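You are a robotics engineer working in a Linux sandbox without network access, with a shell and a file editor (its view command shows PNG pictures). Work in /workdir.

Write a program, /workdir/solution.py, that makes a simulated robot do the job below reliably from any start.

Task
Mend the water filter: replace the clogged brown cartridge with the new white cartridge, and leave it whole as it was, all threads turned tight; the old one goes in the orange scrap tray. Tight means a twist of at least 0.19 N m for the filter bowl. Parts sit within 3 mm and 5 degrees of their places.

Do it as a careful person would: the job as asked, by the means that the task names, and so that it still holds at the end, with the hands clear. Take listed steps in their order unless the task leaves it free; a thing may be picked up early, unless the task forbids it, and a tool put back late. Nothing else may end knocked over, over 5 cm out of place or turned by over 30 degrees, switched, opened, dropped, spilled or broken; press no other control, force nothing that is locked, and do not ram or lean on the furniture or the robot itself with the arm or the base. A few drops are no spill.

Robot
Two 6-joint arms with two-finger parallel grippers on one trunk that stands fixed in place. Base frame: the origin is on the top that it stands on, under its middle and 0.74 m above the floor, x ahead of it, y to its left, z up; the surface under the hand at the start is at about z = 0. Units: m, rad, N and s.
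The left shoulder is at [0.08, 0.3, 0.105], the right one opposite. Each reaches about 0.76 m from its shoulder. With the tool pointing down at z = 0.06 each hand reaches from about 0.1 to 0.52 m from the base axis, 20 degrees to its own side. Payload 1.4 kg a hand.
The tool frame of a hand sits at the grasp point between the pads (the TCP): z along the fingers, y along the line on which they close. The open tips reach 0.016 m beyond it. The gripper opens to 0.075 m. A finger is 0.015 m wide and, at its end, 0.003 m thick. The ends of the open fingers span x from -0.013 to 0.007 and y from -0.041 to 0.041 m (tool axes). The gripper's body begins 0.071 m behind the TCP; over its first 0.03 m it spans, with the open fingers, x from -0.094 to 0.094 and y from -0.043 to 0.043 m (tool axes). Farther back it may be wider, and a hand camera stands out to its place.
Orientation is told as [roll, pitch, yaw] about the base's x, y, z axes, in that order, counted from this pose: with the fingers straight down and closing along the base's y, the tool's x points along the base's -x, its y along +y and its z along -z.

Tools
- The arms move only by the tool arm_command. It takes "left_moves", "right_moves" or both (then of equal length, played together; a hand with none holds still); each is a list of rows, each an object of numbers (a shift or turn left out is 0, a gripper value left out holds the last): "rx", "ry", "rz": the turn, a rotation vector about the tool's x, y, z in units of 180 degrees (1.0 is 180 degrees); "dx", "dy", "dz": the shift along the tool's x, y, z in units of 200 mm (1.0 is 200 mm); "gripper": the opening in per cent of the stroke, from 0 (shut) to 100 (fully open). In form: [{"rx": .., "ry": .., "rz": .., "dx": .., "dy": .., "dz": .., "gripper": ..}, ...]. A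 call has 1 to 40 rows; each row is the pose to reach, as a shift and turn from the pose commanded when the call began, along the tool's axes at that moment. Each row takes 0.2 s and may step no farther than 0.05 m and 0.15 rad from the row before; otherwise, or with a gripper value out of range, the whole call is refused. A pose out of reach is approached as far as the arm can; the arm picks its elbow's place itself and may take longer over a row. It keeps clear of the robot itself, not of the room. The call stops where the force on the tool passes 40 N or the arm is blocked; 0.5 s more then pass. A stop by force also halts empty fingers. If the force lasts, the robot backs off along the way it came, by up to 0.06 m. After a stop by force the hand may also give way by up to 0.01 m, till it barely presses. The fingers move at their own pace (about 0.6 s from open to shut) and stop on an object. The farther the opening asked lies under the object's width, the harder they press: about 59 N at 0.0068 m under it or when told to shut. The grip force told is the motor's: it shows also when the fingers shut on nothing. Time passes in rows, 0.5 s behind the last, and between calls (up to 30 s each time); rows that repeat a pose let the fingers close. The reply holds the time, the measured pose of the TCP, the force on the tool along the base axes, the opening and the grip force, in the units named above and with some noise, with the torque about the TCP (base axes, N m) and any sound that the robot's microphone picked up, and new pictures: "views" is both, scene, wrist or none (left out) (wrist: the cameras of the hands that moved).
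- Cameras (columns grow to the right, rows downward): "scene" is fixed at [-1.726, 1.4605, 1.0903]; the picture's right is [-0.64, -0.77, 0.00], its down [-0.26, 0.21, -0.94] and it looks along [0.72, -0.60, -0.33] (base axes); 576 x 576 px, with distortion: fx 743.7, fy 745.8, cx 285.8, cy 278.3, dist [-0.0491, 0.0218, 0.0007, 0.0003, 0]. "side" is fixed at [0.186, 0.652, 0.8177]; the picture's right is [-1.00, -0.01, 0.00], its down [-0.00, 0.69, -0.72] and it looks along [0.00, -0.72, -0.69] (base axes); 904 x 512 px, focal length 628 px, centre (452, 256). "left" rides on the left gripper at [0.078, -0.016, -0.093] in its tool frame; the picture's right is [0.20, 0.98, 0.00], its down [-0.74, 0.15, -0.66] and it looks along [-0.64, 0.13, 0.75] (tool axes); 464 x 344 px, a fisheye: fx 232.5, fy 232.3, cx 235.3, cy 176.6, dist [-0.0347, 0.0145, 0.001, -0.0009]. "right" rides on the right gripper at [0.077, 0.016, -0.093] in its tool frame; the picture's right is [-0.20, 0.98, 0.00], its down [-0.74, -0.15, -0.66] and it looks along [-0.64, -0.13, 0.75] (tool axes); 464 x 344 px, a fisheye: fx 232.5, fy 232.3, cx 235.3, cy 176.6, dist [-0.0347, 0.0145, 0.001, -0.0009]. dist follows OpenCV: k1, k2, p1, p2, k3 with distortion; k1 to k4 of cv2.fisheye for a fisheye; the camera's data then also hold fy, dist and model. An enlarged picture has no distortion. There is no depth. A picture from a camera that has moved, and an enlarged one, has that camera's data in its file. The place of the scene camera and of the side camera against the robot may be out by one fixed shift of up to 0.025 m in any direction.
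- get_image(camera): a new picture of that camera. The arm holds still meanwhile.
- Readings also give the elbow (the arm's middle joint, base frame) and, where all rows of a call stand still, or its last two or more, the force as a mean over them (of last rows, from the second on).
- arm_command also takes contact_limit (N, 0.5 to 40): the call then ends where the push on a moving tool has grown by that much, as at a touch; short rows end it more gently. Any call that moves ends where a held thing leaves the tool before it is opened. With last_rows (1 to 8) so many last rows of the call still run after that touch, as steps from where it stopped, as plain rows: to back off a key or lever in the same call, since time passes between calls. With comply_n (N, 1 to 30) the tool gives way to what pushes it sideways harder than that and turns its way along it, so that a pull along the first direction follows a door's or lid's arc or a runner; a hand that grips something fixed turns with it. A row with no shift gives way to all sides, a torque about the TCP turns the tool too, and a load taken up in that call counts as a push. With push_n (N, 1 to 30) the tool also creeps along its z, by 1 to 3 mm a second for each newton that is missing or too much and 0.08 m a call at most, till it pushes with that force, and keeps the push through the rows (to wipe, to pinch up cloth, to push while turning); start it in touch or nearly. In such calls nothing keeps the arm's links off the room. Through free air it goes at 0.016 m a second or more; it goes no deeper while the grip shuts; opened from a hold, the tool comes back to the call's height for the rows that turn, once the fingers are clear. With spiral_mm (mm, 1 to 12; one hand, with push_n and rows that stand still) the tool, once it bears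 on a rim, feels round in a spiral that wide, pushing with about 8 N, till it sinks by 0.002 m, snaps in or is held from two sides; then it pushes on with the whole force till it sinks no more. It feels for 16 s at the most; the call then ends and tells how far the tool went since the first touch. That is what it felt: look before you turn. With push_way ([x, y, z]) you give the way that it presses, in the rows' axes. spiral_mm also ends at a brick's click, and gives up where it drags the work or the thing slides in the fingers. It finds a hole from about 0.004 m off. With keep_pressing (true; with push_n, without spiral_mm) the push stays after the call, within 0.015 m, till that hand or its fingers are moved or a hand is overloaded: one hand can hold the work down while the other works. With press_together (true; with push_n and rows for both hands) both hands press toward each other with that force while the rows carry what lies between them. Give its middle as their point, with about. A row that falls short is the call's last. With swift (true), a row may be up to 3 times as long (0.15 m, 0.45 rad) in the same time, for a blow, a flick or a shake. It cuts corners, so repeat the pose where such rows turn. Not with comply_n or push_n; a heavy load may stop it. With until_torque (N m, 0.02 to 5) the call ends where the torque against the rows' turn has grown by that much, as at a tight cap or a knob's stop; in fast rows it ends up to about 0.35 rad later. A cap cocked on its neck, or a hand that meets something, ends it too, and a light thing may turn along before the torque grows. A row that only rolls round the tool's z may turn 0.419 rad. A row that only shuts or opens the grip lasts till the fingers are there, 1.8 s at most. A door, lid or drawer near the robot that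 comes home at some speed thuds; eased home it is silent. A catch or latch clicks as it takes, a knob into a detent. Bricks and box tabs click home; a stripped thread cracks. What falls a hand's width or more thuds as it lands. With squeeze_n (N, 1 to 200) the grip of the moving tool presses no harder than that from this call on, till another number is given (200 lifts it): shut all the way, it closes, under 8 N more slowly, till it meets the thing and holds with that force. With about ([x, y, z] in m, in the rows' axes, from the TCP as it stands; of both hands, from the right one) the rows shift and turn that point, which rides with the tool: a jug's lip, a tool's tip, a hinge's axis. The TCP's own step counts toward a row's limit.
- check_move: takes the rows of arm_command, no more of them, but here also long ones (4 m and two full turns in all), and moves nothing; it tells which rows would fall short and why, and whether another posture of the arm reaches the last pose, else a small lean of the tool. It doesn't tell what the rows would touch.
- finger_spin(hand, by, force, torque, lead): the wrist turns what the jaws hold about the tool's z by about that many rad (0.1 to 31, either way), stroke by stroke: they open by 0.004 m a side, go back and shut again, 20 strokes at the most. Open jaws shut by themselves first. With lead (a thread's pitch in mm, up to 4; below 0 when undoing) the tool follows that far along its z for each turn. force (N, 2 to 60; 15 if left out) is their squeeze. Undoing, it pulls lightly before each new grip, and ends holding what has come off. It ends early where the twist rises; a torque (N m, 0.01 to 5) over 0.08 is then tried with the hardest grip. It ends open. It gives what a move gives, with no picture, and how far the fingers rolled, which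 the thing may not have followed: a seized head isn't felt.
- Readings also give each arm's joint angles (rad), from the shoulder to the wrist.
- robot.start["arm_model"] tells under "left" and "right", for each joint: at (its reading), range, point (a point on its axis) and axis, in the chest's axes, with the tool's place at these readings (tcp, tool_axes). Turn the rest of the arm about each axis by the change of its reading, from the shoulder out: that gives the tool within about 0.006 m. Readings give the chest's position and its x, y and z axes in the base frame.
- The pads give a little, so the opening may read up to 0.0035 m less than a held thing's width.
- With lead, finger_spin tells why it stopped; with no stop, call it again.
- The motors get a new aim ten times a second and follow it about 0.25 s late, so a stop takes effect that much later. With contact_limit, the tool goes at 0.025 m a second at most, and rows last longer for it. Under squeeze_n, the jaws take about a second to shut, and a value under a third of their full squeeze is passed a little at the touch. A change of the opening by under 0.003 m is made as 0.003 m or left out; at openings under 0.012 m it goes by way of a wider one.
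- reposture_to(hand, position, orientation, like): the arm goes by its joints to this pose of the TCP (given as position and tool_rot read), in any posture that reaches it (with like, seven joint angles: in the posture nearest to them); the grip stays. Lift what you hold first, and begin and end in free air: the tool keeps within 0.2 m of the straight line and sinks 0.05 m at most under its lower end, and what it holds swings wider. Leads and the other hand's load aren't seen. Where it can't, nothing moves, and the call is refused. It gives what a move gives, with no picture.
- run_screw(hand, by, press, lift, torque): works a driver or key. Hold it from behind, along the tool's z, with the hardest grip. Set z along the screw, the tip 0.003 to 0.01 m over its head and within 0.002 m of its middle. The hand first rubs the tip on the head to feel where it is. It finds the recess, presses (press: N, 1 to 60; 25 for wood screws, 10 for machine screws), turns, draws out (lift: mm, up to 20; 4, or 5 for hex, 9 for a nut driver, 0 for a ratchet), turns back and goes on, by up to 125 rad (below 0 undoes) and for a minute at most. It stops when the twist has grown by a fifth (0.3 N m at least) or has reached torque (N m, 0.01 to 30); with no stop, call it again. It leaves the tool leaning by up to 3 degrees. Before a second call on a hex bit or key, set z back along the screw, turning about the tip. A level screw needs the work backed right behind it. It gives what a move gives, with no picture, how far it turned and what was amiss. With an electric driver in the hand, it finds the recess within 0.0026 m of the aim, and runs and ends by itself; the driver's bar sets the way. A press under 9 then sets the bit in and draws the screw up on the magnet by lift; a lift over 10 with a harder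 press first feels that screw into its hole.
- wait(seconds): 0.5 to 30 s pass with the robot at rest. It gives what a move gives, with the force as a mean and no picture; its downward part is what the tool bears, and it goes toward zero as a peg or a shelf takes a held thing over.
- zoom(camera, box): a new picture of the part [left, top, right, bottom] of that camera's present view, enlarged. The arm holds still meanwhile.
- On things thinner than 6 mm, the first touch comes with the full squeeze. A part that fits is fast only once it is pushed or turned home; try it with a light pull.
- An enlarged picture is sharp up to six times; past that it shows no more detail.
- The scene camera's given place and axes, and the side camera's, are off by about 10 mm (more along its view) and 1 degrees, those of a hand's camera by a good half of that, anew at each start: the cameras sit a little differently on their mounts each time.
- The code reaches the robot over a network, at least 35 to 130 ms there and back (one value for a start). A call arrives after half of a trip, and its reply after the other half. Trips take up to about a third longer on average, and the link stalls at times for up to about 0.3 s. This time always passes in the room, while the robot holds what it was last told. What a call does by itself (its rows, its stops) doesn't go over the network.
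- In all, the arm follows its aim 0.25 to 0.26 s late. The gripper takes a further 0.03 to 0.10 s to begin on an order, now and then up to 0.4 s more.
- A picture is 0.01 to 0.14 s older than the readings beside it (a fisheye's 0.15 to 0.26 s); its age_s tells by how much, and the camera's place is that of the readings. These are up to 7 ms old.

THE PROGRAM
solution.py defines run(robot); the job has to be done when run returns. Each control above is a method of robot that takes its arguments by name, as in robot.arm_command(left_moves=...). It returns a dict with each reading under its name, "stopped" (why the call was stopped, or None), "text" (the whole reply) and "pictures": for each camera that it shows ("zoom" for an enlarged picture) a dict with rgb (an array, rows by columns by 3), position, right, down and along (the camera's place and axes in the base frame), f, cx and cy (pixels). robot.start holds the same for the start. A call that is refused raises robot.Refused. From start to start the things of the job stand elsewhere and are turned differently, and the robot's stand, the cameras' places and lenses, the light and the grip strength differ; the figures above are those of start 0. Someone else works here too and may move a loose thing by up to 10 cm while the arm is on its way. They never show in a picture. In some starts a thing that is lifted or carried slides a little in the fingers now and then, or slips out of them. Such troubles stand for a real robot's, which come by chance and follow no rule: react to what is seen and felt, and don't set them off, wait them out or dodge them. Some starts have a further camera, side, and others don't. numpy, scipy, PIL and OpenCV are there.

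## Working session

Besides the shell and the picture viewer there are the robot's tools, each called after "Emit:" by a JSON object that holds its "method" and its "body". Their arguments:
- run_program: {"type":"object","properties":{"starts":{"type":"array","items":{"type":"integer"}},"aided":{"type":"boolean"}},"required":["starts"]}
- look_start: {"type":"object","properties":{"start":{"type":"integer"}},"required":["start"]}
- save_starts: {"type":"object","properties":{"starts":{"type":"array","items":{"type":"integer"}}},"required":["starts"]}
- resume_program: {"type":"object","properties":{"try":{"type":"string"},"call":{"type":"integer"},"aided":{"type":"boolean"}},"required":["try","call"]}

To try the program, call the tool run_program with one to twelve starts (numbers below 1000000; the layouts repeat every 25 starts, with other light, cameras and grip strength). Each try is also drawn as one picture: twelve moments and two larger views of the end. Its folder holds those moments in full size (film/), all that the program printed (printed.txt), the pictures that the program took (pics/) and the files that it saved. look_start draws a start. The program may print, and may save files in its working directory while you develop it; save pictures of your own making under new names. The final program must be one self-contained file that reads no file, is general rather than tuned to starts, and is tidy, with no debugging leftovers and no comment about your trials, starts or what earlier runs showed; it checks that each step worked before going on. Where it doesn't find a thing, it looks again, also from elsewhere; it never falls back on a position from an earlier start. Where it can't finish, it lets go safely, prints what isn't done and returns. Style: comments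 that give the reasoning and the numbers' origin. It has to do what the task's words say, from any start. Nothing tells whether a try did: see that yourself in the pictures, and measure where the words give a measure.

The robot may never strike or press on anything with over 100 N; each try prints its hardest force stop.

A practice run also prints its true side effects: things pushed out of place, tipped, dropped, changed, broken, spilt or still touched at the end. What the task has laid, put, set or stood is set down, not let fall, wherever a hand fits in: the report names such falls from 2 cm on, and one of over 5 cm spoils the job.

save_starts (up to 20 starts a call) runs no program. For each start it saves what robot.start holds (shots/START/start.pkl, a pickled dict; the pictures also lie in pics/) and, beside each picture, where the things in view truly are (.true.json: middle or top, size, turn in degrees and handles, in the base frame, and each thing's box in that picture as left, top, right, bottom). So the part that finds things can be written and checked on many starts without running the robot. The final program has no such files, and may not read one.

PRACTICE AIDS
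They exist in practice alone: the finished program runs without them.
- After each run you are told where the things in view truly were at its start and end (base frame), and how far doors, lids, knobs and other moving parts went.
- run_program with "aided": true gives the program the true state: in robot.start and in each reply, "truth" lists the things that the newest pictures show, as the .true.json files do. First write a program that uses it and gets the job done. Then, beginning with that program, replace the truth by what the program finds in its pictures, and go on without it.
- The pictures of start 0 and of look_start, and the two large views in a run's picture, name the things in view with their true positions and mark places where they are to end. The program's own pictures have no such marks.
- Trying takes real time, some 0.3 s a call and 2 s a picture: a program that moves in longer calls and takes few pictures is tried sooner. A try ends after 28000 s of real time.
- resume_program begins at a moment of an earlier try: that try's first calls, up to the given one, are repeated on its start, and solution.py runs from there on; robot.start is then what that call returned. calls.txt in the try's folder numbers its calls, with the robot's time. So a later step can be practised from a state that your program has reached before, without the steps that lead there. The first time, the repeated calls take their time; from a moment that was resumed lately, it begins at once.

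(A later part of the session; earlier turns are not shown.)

```bash
cd /workdir; cat src/p8.py
```

```text
    # ---------------------------------------------------------- handling

    def rest(self, arm):
        if len(arm.line(arm.rest, 0.005)) > 1:
            arm.travel(arm.rest)

    def steer(self, arm, thing, seen, goal, tolerance):
        """Moves the hand until a picture shows it at goal(seen). Returns the thing's pose as last seen."""
        def miss():
            point, (p, R) = arm.held.pose[0] if arm.held else PINCH, goal(seen)
            off = (p - arm.pose[0] + (R - arm.pose[1]) @ point) @ seen[1]
            return np.hypot(norm(off * [1, 1, 0.3 if arm.held else 1]), 0.02 * norm(rotvec(R @ arm.pose[1].T)))

        for attempt in range(8):
            if miss() < tolerance:
                break
            # Where the play in the joints makes the hand overshoot, whole steps would hunt round the goal.
            arm.glide(goal(seen) if attempt < 3 else between(arm.pose, goal(seen), 3)[1])
            seen = self.sight(arm, thing, seen)
        if miss() > tolerance + (0.0015 if arm.held and BOWL not in arm.held.parts else 0.003):
            raise Trouble(f"the {arm.side} hand stays {miss():.4f} m off its place at the {thing.name}")
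        return seen

    def sight(self, arm, thing, seen):
        view = self.look(arm, thing)
        if arm.held:
            self.measure_load(view)
        return self.follow(view, thing, seen)

    def close_in(self, arm, pile, seen, slot, back):
        """From that far back, brings the open fingers round a pile until it is at slot in tool axes."""
        R = arm.aim[1]
        for left in [back] + [stage for stage in (0.05, 0.02, 0) if stage < back - 0.02]:
            seen = self.steer(arm, pile, seen, lambda at: backed(mated(slot, at, R), left), 0.0015 + 0.05 * left)
            arm.way_out = backed(arm.aim, back - left)
        return seen

    def approach(self, arm, pile, level, hold, yaw, back):
        """Sets the open hand for a hold on the parts from that level up. Returns the pile's pose as seen."""
        self.rest(arm.other)
        arm.grip(FULL_OPENING)
        goal = shifted(grasp(hold, yaw), pile.pose[0] + level * UP)
        arm.travel(backed(goal, back))
        seen = self.find(arm, pile, np.clip(arm.clearance(*goal, pile, FULL_OPENING), ENOUGH, 0.025))
        return self.close_in(arm, pile, seen, raised(inverse(grasp(hold, 0)), -level), back)

    def clasp(self, arm, width, squeeze):
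        """The pads give by up to 0.0035, and the knob is 0.003 wider across its corners."""
        arm.grip(0, squeeze)
        if not -0.005 < arm.gap - width < 0.004:
            raise Trouble(f"the {arm.side} fingers shut to {arm.gap:.4f} m where {width:.4f} m was due")

    def withdraw(self, arm, opening=FULL_OPENING):
        """Takes the strain off the wrist, so that it doesn't spring, then opens and draws back."""
        arm.play([arm.pose])
        arm.grip(opening)
        arm.held = None
        arm.back_out()

    def take(self, pile, parts, arm, hold, yaw):
        """Grips parts, lifts them clear of their pile, and sees what has come up."""
        level, back, lift = pile.level(parts[0]), stand_off(parts, hold), lift_of(parts, pile)
        seen = self.approach(arm, pile, level, hold, yaw, back)
        self.clasp(arm, 2 * Pile(parts).reach, SQUEEZE)
        seen = self.sight(arm, pile, seen)
        start, whole = arm.pose, compose(inverse(arm.pose), seen)
        heights = np.linspace(0, lift, int(lift / 0.028) + 1)[1:]  # the bowl has only 0.003 to spare round the stack
        arm.nudge(shifted(start, heights[0] * seen[1][:, 2]), 0.004)
        risen = arm.pose[0][2] - start[0][2]
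        slipped = arm.misses(Pile(parts))
        load = parts if slipped else None
        if not slipped and risen > 0.7 * heights[0]:
            load = self.parting(self.look(arm, pile), pile, parts, seen, whole)
        if not load:
            self.lower(arm, risen)
            self.screwed = pile is self.filter and parts[0] is BOWL
            raise Trouble(f"the {parts[0].name} didn't come up")
        lifted = pile.level(load[0])
        arm.held, arm.way_out = Pile(load, raised(whole, lifted)), shifted(start, lift * seen[1][:, 2])
        arm.hold, arm.stance = Hold(hold.height + level - lifted, hold.tilt), yawed(-yaw) @ seen[1]
        del pile.parts[-len(load):]
        if pile.parts:
            self.place(pile, pile.pose)
        else:
            self.forget(pile)
        if slipped:
            raise Trouble(f"the {parts[0].name} slipped out")
        for height in heights[:-1]:
            seen = self.centre(arm, pile, seen, lifted + height, start[1], 0.002)
        if len(heights) > 1:
            arm.glide(shifted(arm.pose, heights[0] * seen[1][:, 2]))
        arm.way_out = None

    def tumble(self, pile):
        """Picks up a fallen pile, and counts it as lying the way that it is to be set down."""
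        arm, hold, yaw, load, after = flip(self.arms, pile)
        self.approach(arm, pile, 0, hold, yaw, 0.085)
        self.clasp(arm, 2 * pile.parts[0].radius, SQUEEZE)
        self.forget(pile)
        arm.held, arm.hold, arm.stance, arm.way_out = load, after, LEVEL, shifted(arm.pose, 0.045 * UP)
        arm.back_out()

    def parting(self, view, pile, parts, seen, whole):
        """What came up and sits well in the hand: the parts meant, a mesh without its cartridge, or None.

        A cartridge's edges are faint in the shade of its mesh, so one that has stayed behind has to show clearly.
        """
        def fit(some, pose, spread):
            return view.fit(Pile(some).shape(), pose, spread, Pile(some).pivot) if some else Sight(pose, 0, 0)

        screens, choices = view.screens, [(evidence(fit(pile.parts, seen, likely(0.002, 0.015))), None)]
        for load, doubt in [(parts, 0)] + [([LOWER_MESH], 0.045)] * (parts[1:] == [LOWER_MESH]):
            view.screens = screens
            came = fit(load, compose(view.tool, raised(whole, pile.level(load[0]))), likely(0.002, 0.015))
            view.screens = screens + [(Pile(load).screen(), came.pose)]
            stayed = fit(pile.parts[:-len(load)], seen, likely(0.005, 0.08))
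            choices.append((evidence(came, stayed) - doubt, load if came.match > 0.55 else None))
        return max(choices, key=lambda choice: choice[0])[1]

    def centre(self, arm, pile, seen, height, R, tolerance):
        """Brings the load's underside onto a pile's axis at that height."""
        return self.steer(arm, pile, seen, lambda at: mated(arm.held.pose, raised(at, height), R), tolerance)

    def hover(self, arm, place, yaw):
        """Carries the load until its underside is at place."""
        self.rest(arm.other)
        arm.travel(mated(arm.underside(), (place, yawed(yaw) @ arm.stance), leaning(yaw, arm.hold.tilt)))

    def lower(self, arm, depth):
        """Goes down until the load stands, and returns how far that was.

        Then the reading no longer follows, or the force rises. In free air the lag changes by under 0.005.
        """
        heights, forces, lag = [arm.pose[0][2]], [arm.force[2]], arm.pose[0] - arm.aim[0]
        while heights[0] - heights[-1] < depth and norm(arm.pose[0] - arm.aim[0] - lag) < 0.007:
            stopped = arm.play([shifted(arm.aim, -0.0025 * UP)])
            heights.append(arm.pose[0][2])
            forces.append(arm.force[2])
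            if stopped:
                raise Trouble(f"the {arm.side} hand was stopped on its way down: {stopped}")
            if len(heights) > 3 and (heights[-4] - heights[-1] < 0.0025 or forces[-1] > np.median(forces[:-1]) + 7):
                break
        return heights[0] - heights[-1]

    def set_aside(self, arm):
        """Stands the load on the table. That works by feel, so also with a load that has slid out of sight."""
        pile = arm.held
        place, yaw = self.free_place(arm, pile.parts, arm.hold)
        self.hover(arm, place + 0.045 * UP, yaw)
        self.measure_load(self.look(arm), needed=False)
        above = mated(arm.underside(), (place + 0.045 * UP, yawed(yaw) @ arm.stance), arm.aim[1])
        arm.glide(shifted(above, -0.01 * UP))
        depth = self.lower(arm, 0.06)
        self.measure_load(self.look(arm), needed=False)
        foot, axes = compose(arm.pose, arm.underside())
        # The readings are up to 0.025 out, or more if place after place seems too high.
        if depth >= 0.06 or foot[2] > 0.025 + 0.01 * self.failures:
            self.places = self.places[norm((self.places - place)[:, :2], axis=1) > 0.07]
            arm.glide(above)
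            raise Trouble(f"the place meant for the {pile.name} isn't bare table")
        self.piles.append(pile)
        self.room_to_press *= 0.5 if pile.parts == [WHITE] else 1  # it won't get much better than this
        self.place(pile, (foot * [1, 1, 0], yawed(bearing(axes[:, 0]))))
        arm.way_out = backed(arm.pose, stand_off(pile.parts, arm.hold))
        self.withdraw(arm)
        self.find(arm, pile)

    def scrap(self, arm, yaw):
        self.hover(arm, self.tray.pose[0] + 0.055 * UP, yaw)
        seen, arm.way_out = self.find(arm, self.tray), arm.aim
        for height in (0.055, self.tray.floor + 0.022):  # one that has fallen over has its spigot on the underside
            arm.glide(mated(arm.underside(), raised(seen, height), arm.aim[1]))
            seen = self.sight(arm, self.tray, seen)
        if not 0.005 < self.lower(arm, 0.035) < 0.035:
            raise Trouble("the tray's floor isn't where it was seen")
        arm.way_out = backed(arm.pose, 0.06)
        self.withdraw(arm, 0.066)  # the tray is only 0.11 wide

    def stack(self, arm, target, yaw):
        """Puts the load on a pile: centres it over the spigot by sight, lowers it and sees that it is home."""
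        parts = arm.held.parts
        level, lift = Pile(target.parts + parts).level(parts[0]), lift_of(parts, target)
        # A hand that tilts far has its camera near the bowl's rim, and sees the stack only from further back.
        back = np.interp(arm.hold.tilt, [30 * DEG, 45 * DEG], [0, 0.07]) * heading(yaw) * (BOWL in parts)
        self.hover(arm, target.pose[0] + (level + lift) * UP - back, yaw)
        R, seen = arm.aim[1], self.find(arm, target)
        seen, arm.way_out = self.centre(arm, target, seen, level + lift, R, 0.003), arm.aim
        # A step down can overshoot by a fifth of its length, so the last before the spigot is short.
        for height in np.linspace(lift, 0.021, int(lift / 0.027) + 1)[1:]:
            seen = self.centre(arm, target, seen, level + height, R, 0.002)
        seen = self.centre(arm, target, seen, level + 0.012, R, 0.001)
        if parts == [LOWER_MESH]:
            self.press(arm, seen, level, R)
        else:
            self.seat(arm, target, seen, level, R)
        target.parts += parts
        self.place(target, target.pose)
        arm.way_out = backed(arm.pose, stand_off(parts, arm.hold))
        self.withdraw(arm)
        if target is self.filter and parts != [BOWL]:
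            self.inspect(arm, Pile(parts))
        self.find(arm, target)

    def inspect(self, arm, load):
        """Sees that parts still sit square on the filter once let go. Cocked ones are gripped again as they stand."""
        view = self.look(arm, self.filter)
        place = raised(first_sight(view, self.filter).pose, self.filter.level(load.parts[0]))
        sight = view.fit_widely(load.shape(), place, likely(0.005, 0.1), load.pivot)
        there = sight.match > load.least_match
        if there and norm(swing(place[1][:, 2], sight.pose[1][:, 2])) < 5 * DEG:
            return
        del self.filter.parts[-len(load.parts):]
        self.place(self.filter, self.filter.pose)
        self.mislay(load, place[0])
        if there:
            seen = self.close_in(arm, load, sight.pose, inverse(grasp(arm.hold, 0)), stand_off(load.parts, arm.hold))
            self.clasp(arm, 2 * load.reach, SQUEEZE)
            load.pose = compose(inverse(arm.pose), self.sight(arm, load, seen))
            self.forget(load)
            arm.held, arm.way_out = load, shifted(arm.pose, lift_of(load.parts, self.filter) * UP)
        raise Trouble(f"the {load.name} didn't stay square on the filter")

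    def seat(self, arm, target, seen, level, R):
        """Goes down until a picture shows the load home. From on top of the spigot it is lifted and centred anew."""
        for allowance in np.linspace(0.002, SPIGOT / 2, 4):  # the height is measured to about 0.001
            for _ in range(3):
                arm.nudge(mated(arm.held.pose, raised(seen, level - 0.0015), R), 0.002)
                seen = self.sight(arm, target, seen)
                offset = compose(inverse(raised(seen, level)), compose(arm.pose, arm.held.pose))[0]
                if not 0.001 < offset[2] < SPIGOT / 2:  # it is home, or stands on the spigot
                    break
            if offset[2] < allowance and norm(offset[:2]) < 0.003:
                return
            arm.glide(shifted(arm.pose, (0.012 - offset[2]) * seen[1][:, 2]))
            seen = self.centre(arm, target, self.sight(arm, target, seen), level + 0.012, R, 0.0006)
        raise Trouble(f"the {arm.held.parts[0].name} doesn't go home on the {target.name}")

    def press(self, arm, seen, level, R):
        """Presses the mesh on. It hides its cartridge from here, so the check is that the two come up together.

        A push fit takes up to 25 N. The reading may be 5 N out, and a step adds up to 5 N.
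        """
        arm.nudge(mated(arm.held.pose, raised(seen, level - 0.0015), R), 0.002)
        arm.grip(0, 200)
        axis = seen[1][:, 2]
        for _ in range(25):
            # Near the mast the robot's guard drops so short a step without a word, so it is asked about a longer one.
            if not arm.reaches([shifted(arm.aim, -0.004 * axis)]):
                arm.failed.append(arm.joints(arm.pose))
                break
            if arm.play([shifted(arm.aim, -0.0015 * axis)]) or arm.force @ axis > 30:
                break
        else:
            if arm.force @ axis < 12:  # no more than friction gives in free air
                raise Trouble("the mesh meets nothing to press on")
        arm.play([arm.pose])

    def pull_apart(self, arm):
        """The other hand takes the brown cartridge from below, and the two pull it off the mesh."""
        other, (middle, yaw) = arm.other, meeting(arm)
        self.rest(other)
        lying = middle + 0.015 * heading(yaw), leaning(yaw, -90 * DEG)  # with its underside toward the other arm
        arm.travel(mated(arm.held.pose, lying, leaning(yaw, 90 * DEG + STRAIGHT)))
        self.measure_load(self.look(arm))
        pair = Pile(arm.held.parts, compose(arm.pose, arm.held.pose))
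        slot = compose(inverse(grasp(FROM_BELOW, 0)), UPSIDE_DOWN)
        other.grip(FULL_OPENING)
        other.travel(backed(mated(slot, pair.pose, leaning(yaw + np.pi, 90 * DEG + STRAIGHT)), 0.075))
        other.way_out = other.aim
        seen = self.close_in(other, pair, self.offered(arm, pair), slot, 0.075)
        self.clasp(other, 2 * BROWN.radius, 200)
        slot = compose(inverse(other.pose), self.sight(other, pair, seen))
        ways = {arm: arm.pose[1] @ arm.held.pose[1][:, 2], other: -other.pose[1] @ slot[1][:, 2]}
        gripped, pulled = other.pose[0], 0.0
        for _ in range(3):  # after a pull that was cut short, the cartridge may be too loose to be let go
            if arm.misses(pair) or arm.slide() > 0.004:  # the tips reach only 0.009 onto the mesh
                self.regrip(arm, pair, shifted(pair.pose, other.pose[0] - gripped))
                pulled = 0.0
            arm.grip(0, 200)
            pulled += pull(ways)
            parted = pulled > 2 * SPIGOT and not arm.misses(pair)
            if parted:
                break
        if not parted or other.misses(pair):
            raise Trouble("the brown cartridge didn't come away in the other hand")
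        other.held, other.hold, other.stance, other.way_out = Pile([BROWN], slot), FROM_BELOW, LEVEL, None
        arm.shed(BROWN)
        for hand in ways:
            hand.grip(0, SQUEEZE)
        play({hand: hand.line(shifted(hand.aim, 0.03 * way)) for hand, way in ways.items()})
        for hand in ways:
            self.measure_load(self.look(hand))

    def regrip(self, arm, pair, seen):
        """Takes the mesh anew, while the other hand holds the cartridge."""
        arm.grip(FULL_OPENING)
        arm.held = None
        seen = self.close_in(arm, pair, self.sight(arm, pair, seen), inverse(grasp(arm.hold, 0)), 0)
        self.clasp(arm, 2 * pair.reach, 200)
        arm.held, arm.way_out = Pile(pair.parts, compose(inverse(arm.pose), self.sight(arm, pair, seen))), None

    def offered(self, arm, pair):
        """The pose of cartridge and mesh as the other hand sees them. Only that one sees if the cartridge has gone."""
        view, mesh = self.look(arm.other), Pile([LOWER_MESH], raised(pair.pose, BROWN.height))
        both, bare = (view.fit_widely(it.shape(), it.pose, likely(0.012, 0.06), it.pivot) for it in (pair, mesh))
        if both.match > 0.56:  # a true fit gives over 0.65, one on a bare mesh up to 0.45
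            return both.pose
        if bare.match < 0.6:
            raise Trouble("the brown cartridge can't be made out from the other hand")
        arm.shed(BROWN)
        self.mislay(Pile([BROWN]), pair.pose[0])
        raise Moved("the brown cartridge has fallen off the mesh")

    # --------------------------------------------------------- the thread

    def strokes(self, way):
        """Works the knob like a ratchet, counter-clockwise (way 1) or clockwise (-1).

        Each time that the knob is freshly gripped, yields the arm, the filter as seen and the angle to turn by.
        """
        arm, hold, yaw, angle = ratchet(self.arms, self.filter)
        seen = self.approach(arm, self.filter, self.filter.level(BOWL), hold, yaw + angle * (way < 0), 0.06)
        R, self.drift = arm.aim[1], np.zeros(3)
        while True:
            self.clasp(arm, KNOB, SQUEEZE)
            start, loose = arm.aim, self.filter.loose
            yield arm, seen, way * angle
            arm.play([arm.pose])
            arm.grip(KNOB + 0.02)
            axis = seen[1][:, 2]
            start = shifted(start, (self.filter.loose - loose) * axis)
            back = arc(arm.aim, seen, rotvec(start[1] @ arm.aim[1].T) @ axis, 0.12)
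            # The way back is 0.004 higher, or the open tips would drag the cap along.
            arm.play([shifted(pose, 0.004 * axis) for pose in bent(back, start[0] - back[-1][0])] + [start])
            arm.way_out = backed(start, 0.06)
            slot = raised(inverse(grasp(hold, 0)), -self.filter.level(BOWL))
            seen = self.sight(arm, self.filter, seen)
            seen = self.steer(arm, self.filter, seen, lambda at: mated(slot, at, R), 0.003)

    def turn(self, arm, seen, angle, step, **options):
        """One stroke, along the thread. Returns whether it was stopped, and how far it went.

        Where the knob pulls the hand off its arc, the next stroke allows for that: a strained thread binds.
        """
        R, strain, axis = arm.pose[1], arm.pose[0] - arm.aim[0], seen[1][:, 2]
        poses = bent(arc(arm.aim, seen, angle, step), PITCH * angle / (2 * np.pi) * axis + self.drift)
        stopped = arm.play(poses[1:], **options)
        if not stopped:
            self.drift = (self.drift + 0.7 * (arm.pose[0] - arm.aim[0] - strain)).clip(-0.008, 0.008)
        turned = rotvec(arm.pose[1] @ R.T) @ axis
        self.filter.loose = np.clip(self.filter.loose + PITCH * turned / (2 * np.pi), 0, THREAD)
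        arm.way_out = backed(arm.pose, 0.06)
        return stopped, abs(turned)

    def lifts(self, arm, seen):
        """A light pull: a bowl in its thread rises by under 0.003, a free one by nearly all of it."""
        arm.play([arm.pose])
        start, axis = arm.pose, seen[1][:, 2]
        arm.play(arm.line(shifted(start, 0.007 * axis), 0.004))
        rise = (arm.pose[0] - start[0]) @ axis
        arm.nudge(shifted(start, -0.0015 * axis), 0.004)  # right back down, so that it doesn't drop when let go
        return rise > 0.0035

    def unscrew(self):
        total, free = 0.0, 0
        for arm, seen, angle in self.strokes(1):
            total += self.turn(arm, seen, angle, 0.12)[1]
            free = free + 1 if self.filter.loose > 0.85 * THREAD and self.lifts(arm, seen) else 0
            if free == 2:
                break
            if total > 12 * np.pi:
                raise Trouble("the bowl doesn't come off its thread")
        self.screwed = False
        self.withdraw(arm)

    def twist(self, arm, seen):
        """Winds up the wrist in small steps. Returns the greatest twist that the bowl stands still against."""
        greatest = 0.0
        for _ in range(10):
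            arm.play(arc(arm.aim, seen, -2 * DEG, 1)[-1:] * 3)
            greatest = max(greatest, (arm.torque + np.cross(arm.pose[0] - seen[0], arm.force)) @ seen[1][:, 2])
            if greatest > TIGHT:
                break
        return greatest

    def tighten(self):
        self.screwed, total = True, 0.0
        for arm, seen, angle in self.strokes(-1):
            arm.play([shifted(arm.aim, -0.002 * seen[1][:, 2])])  # a light push starts the thread
            stopped, turned = self.turn(arm, seen, angle, 0.06, until_torque=0.3)
            total += turned
            if stopped and turned < 20 * DEG and self.twist(arm, seen) > TIGHT:
                break
            if total > 12 * np.pi:
                raise Trouble("the bowl doesn't come tight")
        self.withdraw(arm)
        if self.filter.loose > THREAD / 2:
            self.unscrew()
            raise Trouble("the bowl binds before the end of its thread")

    # ----------------------------------------------------------- mishaps

    def recover(self):
        """After a failed step: takes the hands out of their work, and notes what they have lost."""
        for arm in sorted(self.arms, key=lambda arm: bool(arm.held)):
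            if arm.held and arm.misses(arm.held):
                self.lose(arm)
            elif arm.way_out and arm.held:
                arm.back_out()
            elif arm.way_out:
                self.withdraw(arm)

    def lose(self, arm):
        """The load has slipped out. It is astray, unless a picture shows it on the pile that it was just over."""
        lost, arm.held, foot = arm.held, None, compose(arm.pose, arm.held.pose)[0]
        under = [pile for pile in self.piles if norm((foot - seat_on(pile, lost.parts)) * [1, 1, 0.15]) < 0.04]
        self.mislay(lost, foot)
        arm.way_out = backed(arm.pose, 0.06 if under or arm.way_out else 0)
        self.withdraw(arm)
        for pile in under[:1]:
            view, both = self.look(arm, pile), Pile(pile.parts + lost.parts, pile.pose)
            if evidence(first_sight(view, both)) > evidence(first_sight(view, pile)):
                self.forget(lost)
                pile.parts += lost.parts
                self.place(pile, pile.pose)

    def work(self):
        """Goes from step to step. A thing that has moved calls for a new plan; a failure also for a new way."""
        for _ in range(MAX_STEPS):
            try:
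                self.recover()
                while self.astray:
                    self.seek(min(self.astray, key=lambda thing: thing.name))
                if self.step():
                    return
                self.failures = self.replans = 0
            except Moved as trouble:
                self.replans += 1
                if self.replans > MAX_REPLANS:
                    raise
                print(f"Planning anew: {trouble}.")
            except (Trouble, self.robot.Refused) as trouble:
                self.failures += 1
                if self.failures > MAX_FAILURES:
                    raise
                print(f"Trying again: {trouble}.")
                for arm in self.arms:
                    arm.failed.append(arm.joints(arm.pose))
        raise Trouble("the job takes too many steps")

    def clear_hands(self):
        """Sets down whatever is still held, and takes the hands away."""
        for arm in self.arms * 3:
            try:
                self.recover()
                if arm.held:
                    self.set_aside(arm)
                self.rest(arm)
            except (Trouble, self.robot.Refused) as trouble:
                print(f"The {arm.side} hand isn't clear yet: {trouble}.")

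    def undone(self):
        at_hand = [part for pile in self.piles + [arm.held for arm in self.arms if arm.held] for part in pile.parts]
        missing = [part.name for part in MENDED if part not in self.filter.parts]
        state = f"the filter lacks the {', '.join(missing)}" if missing else "the bowl isn't tight"
        return state + "; the brown cartridge isn't in the tray" * (BROWN in at_hand)


def run(robot):
    job = Job(robot)
    try:
        job.survey()
        job.work()
        brown = "slipped out and wasn't seen again, so it may not be in" if job.vanished else "is in"
        print(f"The filter is whole and tight. The brown cartridge {brown} the tray.")
    except (Trouble, robot.Refused) as trouble:
        print(f"Not done, since {trouble}: {job.undone()}.")
    job.clear_hands()
```

```bash
cd /workdir; cat src/p4.py src/p5.py
```

```text
# ------------------------------------------------------------------ things
# Sizes are measured from pictures. A thing's z starts at its underside.
# Each thing has a shape for View.fit, a pattern of (colour, points, weight) for scan,
# and a body for the arms to keep clear of.

Part = namedtuple("Part", "name radius height colour")
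BASE = Part("base", 0.04, 0.042, "blue")
BROWN = Part("brown cartridge", 0.026, 0.025, "orange")
WHITE = Part("white cartridge", 0.026, 0.025, "white")
LOWER_MESH = Part("lower mesh", 0.0275, 0.01, "grey")
RESIN = Part("resin cartridge", 0.026, 0.025, "yellow")
UPPER_MESH = Part("upper mesh", 0.0275, 0.01, "grey")
CARBON = Part("carbon cartridge", 0.026, 0.025, "grey")
STRAINER = Part("strainer", 0.0275, 0.0105, "green")
BOWL = Part("bowl", 0.034, 0.1455, "blue")
UPPER_PARTS = [RESIN, UPPER_MESH, CARBON, STRAINER]
CLOGGED = [BASE, BROWN, LOWER_MESH, *UPPER_PARTS, BOWL]
MENDED = [BASE, WHITE, LOWER_MESH, *UPPER_PARTS, BOWL]

SPIGOT = 0.007  # its height; it is 0.016 wide, with a 0.002 chamfer
BOWL_SEAT = 0.0345  # the tight bowl's rim over the table
BOWL_CAP = 0.1275  # the cap's top over the rim; the eight-sided knob stands on it
KNOB = 0.034  # across its flats
PITCH, THREAD = 0.002, 0.006  # the thread's pitch and length
LID = Shape([(0.034, 0.1228, BOWL_CAP - 0.002), (0.017, BOWL_CAP, BOWL.height)],  # the bowl's cap and knob
            [(0.034, 0.1228), (0.0315, BOWL_CAP), (0.0176, BOWL.height)], [(0.0176, BOWL_CAP, BOWL.height)])


def outline_of(part):
    if part is BASE:
        neck = Shape([(0.029, 0.0315, 0.0397)], [(0.0292, 0.0397)])
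        plate = Shape(sides=[(a, b, 0.0052) for a, b in polygon(rectangle(0.0847, 0.0546, 0)).lines])
        return plate + drum(0.0398, 0.0064, 0.0315) + neck
    if part is BOWL:  # clear between its blue collar and cap
        return Shape([(0.0335, 0, 0.012)], [(0.0306, 0.0117)], [(0.0333, 0.012, 0.1228)]) + LID
    return drum(part.radius, 0, part.height)


def border(half_x, half_y, z):
    corners = rectangle(half_x, half_y, z)
    return np.linspace(corners, np.roll(corners, -1, 0), 4, endpoint=False).reshape(-1, 3)


class Pile:
    """Parts that stand on one another: on the base, on the table or in a hand."""
    step, tip = 0.003, 0
    loose = THREAD  # how far a bowl on the base still has to be screwed down

    def __init__(self, parts, pose=None):
        self.parts, self.pose = list(parts), pose

    name = property(lambda self: "filter" if BASE in self.parts else self.parts[0].name)
    least_match = property(lambda self: 0.45 if BASE in self.parts else 0.5)  # the base's edges are blue on blue
    turns = property(lambda self: np.arange(0, 180 if BASE in self.parts else 1, 15) * DEG)
    reach = property(lambda self: 0.085 if BASE in self.parts else max(part.radius for part in self.parts))
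    top = property(lambda self: self.level(self.parts[-1]) + self.parts[-1].height)
    pivot = property(lambda self: self.top / 2 * UP)

    def level(self, part):
        if part is BOWL:
            return BOWL_SEAT + self.loose if BASE in self.parts else 0.0
        return sum(below.height for below in self.parts[:self.parts.index(part)])

    def foot_of(self, part):
        return self.pose[0] + self.level(part) * UP

    def tipped(self, tip):
        """Its pose at rest when tipped toward x, from the point of the table under its middle."""
        half, R = self.top / 2, rot([0, tip, 0])
        rims = (self.parts[0].radius, -half), (self.parts[-1].radius, half), (0.006, half + SPIGOT)
        return max(radius * np.sin(tip) - z * np.cos(tip) for radius, z in rims) * UP - half * R[:, 2], R

    def shape(self):
        shape = sum((outline_of(part).raised(self.level(part)) for part in self.parts), Shape())
        if self.parts == [WHITE]:  # the shade round its foot makes it look this wide
            shape = drum(0.0265, 0, WHITE.height)
        if BOWL not in self.parts:
            return shape + Shape([(0.008, 0, 0.006)], [(0.004, SPIGOT)], [(0.008, 0, 0.005)]).raised(self.top)
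        if BASE not in self.parts:
            return shape + Shape(rings=[(0.0335, 0)], walls=[(0.0335, 0, 0.012)])
        inside = Shape([(0.0275, BASE.height, 0.147)])  # seen through the bowl, its edges are too faint
        return outline_of(BASE) + outline_of(BOWL).raised(self.level(BOWL)) + inside

    def screen(self):
        """What the pile hides when it is held. The bowl is clear but for its collar and its cap."""
        if BOWL in self.parts:
            return Shape([(0.035, 0.12, BOWL_CAP)], tubes=[(0.0345, -0.001, 0.013), (0.0295, -0.001, 0.013)])
        return Shape([(self.reach, 0, self.top)])

    def pattern(self):
        lid = self.parts[-1]
        top = circle(0.024, self.top - 0.02) if lid is BOWL else circle(0.017, self.top)
        if BASE in self.parts:
            return [(lid.colour, top, 0.4), ("blue", circle(0.032, 0.03), 0.2),
                    ("wood", border(0.07, 0.04, 0.006), -0.2), ("wood", border(0.1, 0.068, 0), 0.2)]
        return [(lid.colour, top, 0.6), ("wood", circle(self.reach + 0.017, min(self.top / 2, 0.012), 16), 0.4)]

    def body(self):
        centre = self.pose[0]
        pieces = [post(centre, 0.034, self.top - 0.018), post(centre, 0.018, self.top)] if BOWL in self.parts else [
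            post(centre, 0.028, self.top), post(centre, 0.008, self.top + SPIGOT)]
        if BASE in self.parts:  # with its two pipe stubs and its plate
            pieces += [post(centre, 0.04, 0.034), block(self.pose, 0.067, 0.012, 0.032),
                       block(self.pose, 0.085, 0.055, 0.008)]
        return lambda X: np.minimum.reduce([piece(X) for piece in pieces])

    def balls(self):
        """The pile as an arm's load."""
        levels = np.linspace(0.005, self.top - 0.003, int(self.top / 0.035) + 2)
        centres = np.vstack([circle(self.reach - 0.006, z, 8) for z in levels])
        return np.c_[self.pose[0] + centres @ self.pose[1].T, np.full(len(centres), 0.009)]


class Fallen(Pile):
    """A pile that has tipped over toward its own x axis. Its pose is on the table, under its middle."""
    turns = np.arange(0, 360, 20) * DEG
    pivot = property(lambda self: self.lie[0] + self.top / 2 * self.lie[1][:, 2])

    def __init__(self, parts, tip, pose=None):
        super().__init__(parts, pose)
        self.tip, self.lie = tip, Pile(parts).tipped(tip)

    def shape(self):
        if BOWL in self.parts:  # the flanks of its tube blur into the wood
            return Laid(drum(0.0335, 0, 0.012) + LID, self.lie)
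        return Laid(super().shape() + Shape(rings=[(0.009, 0)]), self.lie)  # with the socket

    def pattern(self):
        def crest(radius, z):
            return circle(radius, z, 18)[7:12]

        if BOWL in self.parts:  # its knob, its collar and its tinted tube
            spots = [("blue", circle(0.008, 0.136, 4)), ("blue", crest(0.0335, 0.006)), ("grey", crest(0.03, 0.06))]
        elif self.tip > np.pi / 2:
            spots = [(self.parts[0].colour, circle(0.018, 0))]
        else:
            spots = [(part.colour, crest(part.radius, self.level(part) + part.height / 2)) for part in self.parts]
        spots = [(colour, (self.lie[0] + points @ self.lie[1].T).round(3)) for colour, points in spots]
        spots.append(("wood", border(self.top / 2 + 0.03, 0.05, 0.014)))
        return [(*spot, 1 / len(spots)) for spot in spots]

    def body(self):
        return block(self.pose, max(self.top / 2 + SPIGOT, self.reach), self.reach, 2 * self.pivot[2])

    def balls(self):
        return Pile(self.parts, compose(self.pose, self.lie)).balls()


def postures(parts):
    """The ways in which parts come to rest: upright, on their side, on rim and spigot, or on the spigot alone."""
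    if parts == UPPER_PARTS:  # the carbon cartridge only stays on as long as they stand
        return [Pile(parts)] + postures(parts[:2]) + postures(parts[2:])
    tips = [86 if len(parts) > 1 else 90, 161, 180]  # a mesh is wider than its cartridge
    # A bare mesh can't be stood on its edge to turn it, and the brown cartridge may go to the tray head first.
    count = 0 if parts == [LOWER_MESH] else 1 if parts in ([BOWL], [BROWN]) else 3
    return [Pile(parts)] + [Fallen(parts, tip * DEG) for tip in tips[:count]]


def wall_behind(base, leaflet):
    """The base is bolted square to the table, 0.45 from its edge on the leaflet's side; there the wall rises.

    It is taken to be 0.02 nearer, since the base's turn is only known to a few degrees.
    """
    back = base[1][:, 1] * np.sign((leaflet[0] - base[0]) @ base[1][:, 1])
    return lambda X: 0.43 - (X - base[0]) @ back


class Tray:
    name, parts, pose, tip, step, least_match = "scrap tray", (), None, 0, 0.003, 0.7
    turns, reach, floor, top = np.arange(0, 180, 10) * DEG, 0.08, 0.004, 0.028
    pivot = top * UP

    def shape(self):
        return polygon(rectangle(0.065, 0.055, self.top))

    def pattern(self):
        inside = np.vstack([border(0.056, 0.046, self.top), circle(0.025, self.top, 6)])
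        return [("orange", inside, 0.6), ("orange", border(0.076, 0.066, self.top), -0.4)]

    def body(self):
        return block(self.pose, 0.065, 0.055, self.top)


class Leaflet:
    """The instructions, a leaning board that is only in the way."""
    name, pose, tip, step, least_match = "leaflet", None, 0, 0.008, 0.75
    turns, pivot, reach = np.arange(0, 360, 8) * DEG, 0.1 * UP, 0.09
    corners = np.array([[-0.21, 0.028, 0.265], [-0.21, -0.097, 0], [0.21, -0.097, 0], [0.21, 0.028, 0.265]])

    def shape(self):
        return polygon(self.corners, closed=False)  # its top edge is lost against the wall

    def pattern(self):
        sides = np.linspace(self.corners[1:3], self.corners[::3], 9)[1:8:2] * [0.9, 1, 1]
        face = np.linspace(sides[:, 0], sides[:, 1], 9).reshape(-1, 3).round(4)
        before, beside = np.linspace([-0.2, -0.115, 0], [0.2, -0.115, 0], 9), rectangle(0.235, 0.015, 0) - [0, 0.085, 0]
        return [("print", face, 0.6), ("wood", np.vstack([before, beside]), 0.4)]

    def body(self):
        """A wedge, grown by 0.015 since it is only seen from afar."""
        front = np.array([0, -0.265, 0.125]) / 0.293
        back = np.array([0, 0.265, 0.069]) / 0.274
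        faces = [(front, 0.088), (back, 0.094), ((1, 0, 0), 0.21), ((-1, 0, 0), 0.21), (UP, 0.265), ((0, -1, 0), 0.097)]
        return convex(self.pose, [(normal, offset + 0.015) for normal, offset in faces])


# ------------------------------------------------------------------ search

CELL = 0.007
GRID = np.array([[[x, y, 0] for y in np.arange(-0.9, 0.9, CELL)] for x in np.arange(-0.35, 0.85, CELL)])  # the table


def ramp(x, no, yes):
    return np.clip(2 * (x - no) / (yes - no) - 1, -1, 1)


def tints(view):
    """Brightness, blueness and redness. Shade and grain move bare wood along the first two only."""
    red, green, blue = np.log(cv2.GaussianBlur(view.rgb, (0, 0), 1).astype(np.float32) + 10).transpose(2, 0, 1)
    return green, blue - red, red + blue / 2 - 1.5 * green


def learn_table(arm, views):
    """Each camera has its own cast, so colours count from that of the table between the arms' feet."""
    patch = GRID[(abs(GRID[..., 0] - 0.13) < 0.1) & (abs(GRID[..., 1]) < 0.25)]
    samples = []
    for view in views:
        column, row = np.rint(view.project(patch[view.shows(patch)])).astype(int).T
        samples.append(np.stack(tints(view), -1)[row, column])
    arm.table_tint = np.median(np.vstack(samples), 0)


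def colours(view):
    """How well each pixel fits each colour, from -1 to 1. The limits lie midway between measured values."""
    light, blueness, redness = tints(view)
    blueness, redness = blueness - view.arm.table_tint[1], redness - view.arm.table_tint[2]
    neutral = np.minimum(ramp(blueness, 0.15, 0.35), ramp(blueness, 0.85, 0.65))
    pale = np.minimum(neutral, ramp(light, 4.5, 5.0))
    ink = cv2.blur(cv2.morphologyEx(light, cv2.MORPH_BLACKHAT, np.ones((13, 13))).clip(0, 0.5), (17, 17))
    return {"wood": np.minimum.reduce([ramp(blueness, 0.35, 0.15), ramp(redness, 0.14, 0.06), ramp(light, 3.8, 4.3)]),
            "grey": neutral, "white": pale, "blue": ramp(blueness, 0.5, 0.9), "green": ramp(redness, -0.15, -0.35),
            "orange": ramp(redness, 0.04, 0.14),
            "yellow": np.minimum(ramp(redness + 0.15 * blueness, -0.03, -0.08), ramp(blueness, 0.1, -0.1)),
            "print": np.minimum(ramp(ink, 0.02, 0.07), cv2.blur(cv2.dilate(pale, np.ones((9, 9))), (9, 9)))}


def scan(view, pattern, turns):
    """How well a pattern of (colour, points, weight) fits the view at each turn and each cell of the table."""
    fits, layers = colours(view), {}
    score = np.zeros((len(turns),) + GRID.shape[:2], np.float32)
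    for colour, points, weight in pattern:
        for z in np.unique(points[:, 2]):
            if z not in layers:
                layers[z] = view.project(GRID + z * UP).astype(np.float32), view.shows(GRID.reshape(-1, 3) + z * UP)
            layer = cv2.remap(fits[colour], layers[z][0], None, cv2.INTER_LINEAR) * layers[z][1].reshape(GRID.shape[:2])
            for k, turn in enumerate(turns):
                for shift in np.rint(points[points[:, 2] == z] @ yawed(turn).T / CELL).astype(int):
                    score[k] += np.roll(layer, -shift[:2], (0, 1)) * (weight / len(points))
    return score


def bare_table(views):
    """Places on the table as (x, y, how far bare wood reaches round them). The nearer views count for more."""
    wood = [scan(view, [("wood", np.zeros((1, 3)), 1)], np.zeros(1))[0] for view in views]
    weights = [view.shows(GRID.reshape(-1, 3)).reshape(GRID.shape[:2]) / norm(GRID - view.eye, axis=-1)**4
               for view in views]
    bare = cv2.blur(np.sum(np.multiply(wood, weights), 0) / (np.sum(weights, 0) + 1e-6), (3, 3)) > 0.3
    widths = CELL * cv2.distanceTransform(bare.astype(np.uint8), cv2.DIST_L2, 5)
    return (GRID + widths[..., None] * UP)[::4, ::4].reshape(-1, 3)


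def peaks(score, turns):
    """The two best poses at which the colours fit well enough."""
    score = score.copy()
    for _ in range(2):
        k, i, j = np.unravel_index(score.argmax(), score.shape)
        if score[k, i, j] >= 0.35:
            yield float(score[k, i, j]), (GRID[i, j], yawed(turns[k]))
        score[:, max(i - 4, 0):i + 5, max(j - 4, 0):j + 5] = -1


def levelled(view, pose):
    """Where a thing stands, given that it is upright: its seeming lean is the camera's own."""
    level = rot(swing(pose[1][:, 2], UP))
    return (view.eye + level @ (pose[0] - view.eye)) * [1, 1, 0], level @ pose[1]


def search(view, thing, cells=True):
    """The best sight of a thing on these cells of the table, if there is any, with a weight."""
    score = np.where(cells, scan(view, thing.pattern(), thing.turns), -1)
    # Colours only hint at which way a pile fell, so for that each sixth of the circle is tried.
    sectors, shift, turn = (6, 0.008, 0.3) if thing.tip else (1, 2.2 * thing.step, 0.06)
    found, shape = [], thing.shape()
    for colour_fit, pose in itertools.chain(*map(peaks, np.split(score, sectors), np.split(thing.turns, sectors))):
        # The colours fix the thing's place in the picture. A camera that leans or sits
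        # otherwise than it is read moves it along the line of sight.
        ray = pose[0] + thing.pivot - view.eye
        slide = ray / min(ray[2], -0.2 * norm(ray))
        spread = np.hstack([0.04 * np.vstack([np.outer(slide, np.cross(LEVEL, ray)[:, 2]), LEVEL]),
                            0.007 * np.r_[slide, 0, 0, 0][:, None], likely([shift, shift, 0.002], [0.005, 0.005, turn])])
        sight = view.fit(shape, pose, spread, thing.pivot, thing.step)
        if sight.match > thing.least_match:
            found.append((colour_fit * sight.match**2 * sight.length / norm(ray), sight))
    return sorted(found, key=lambda pair: -pair[0])[:1]


def place_in(views, thing, cells=True):
    """The place on which most of the views agree, or None, and their weight. Single views are up to 0.04 out."""
    found = [(weight, levelled(view, sight.pose)) for view in views for weight, sight in search(view, thing, cells)]
    if not found:
        return None, 0.0
    weights, places = np.array([w for w, _ in found]), np.array([pose[0] for _, pose in found])
    yaws = np.array([bearing(pose[1][:, 0]) for _, pose in found])
    near = cdist(places, places) < 0.07
    weights = weights * near[np.argmax(near @ weights)]
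    fold = 1 if thing.turns[-1] > np.pi else 2  # most things look the same after half a turn
    yaw = np.angle(weights @ np.exp(1j * fold * yaws)) / fold
    return (weights @ places / weights.sum(), yawed(yaw)), weights.sum()
```

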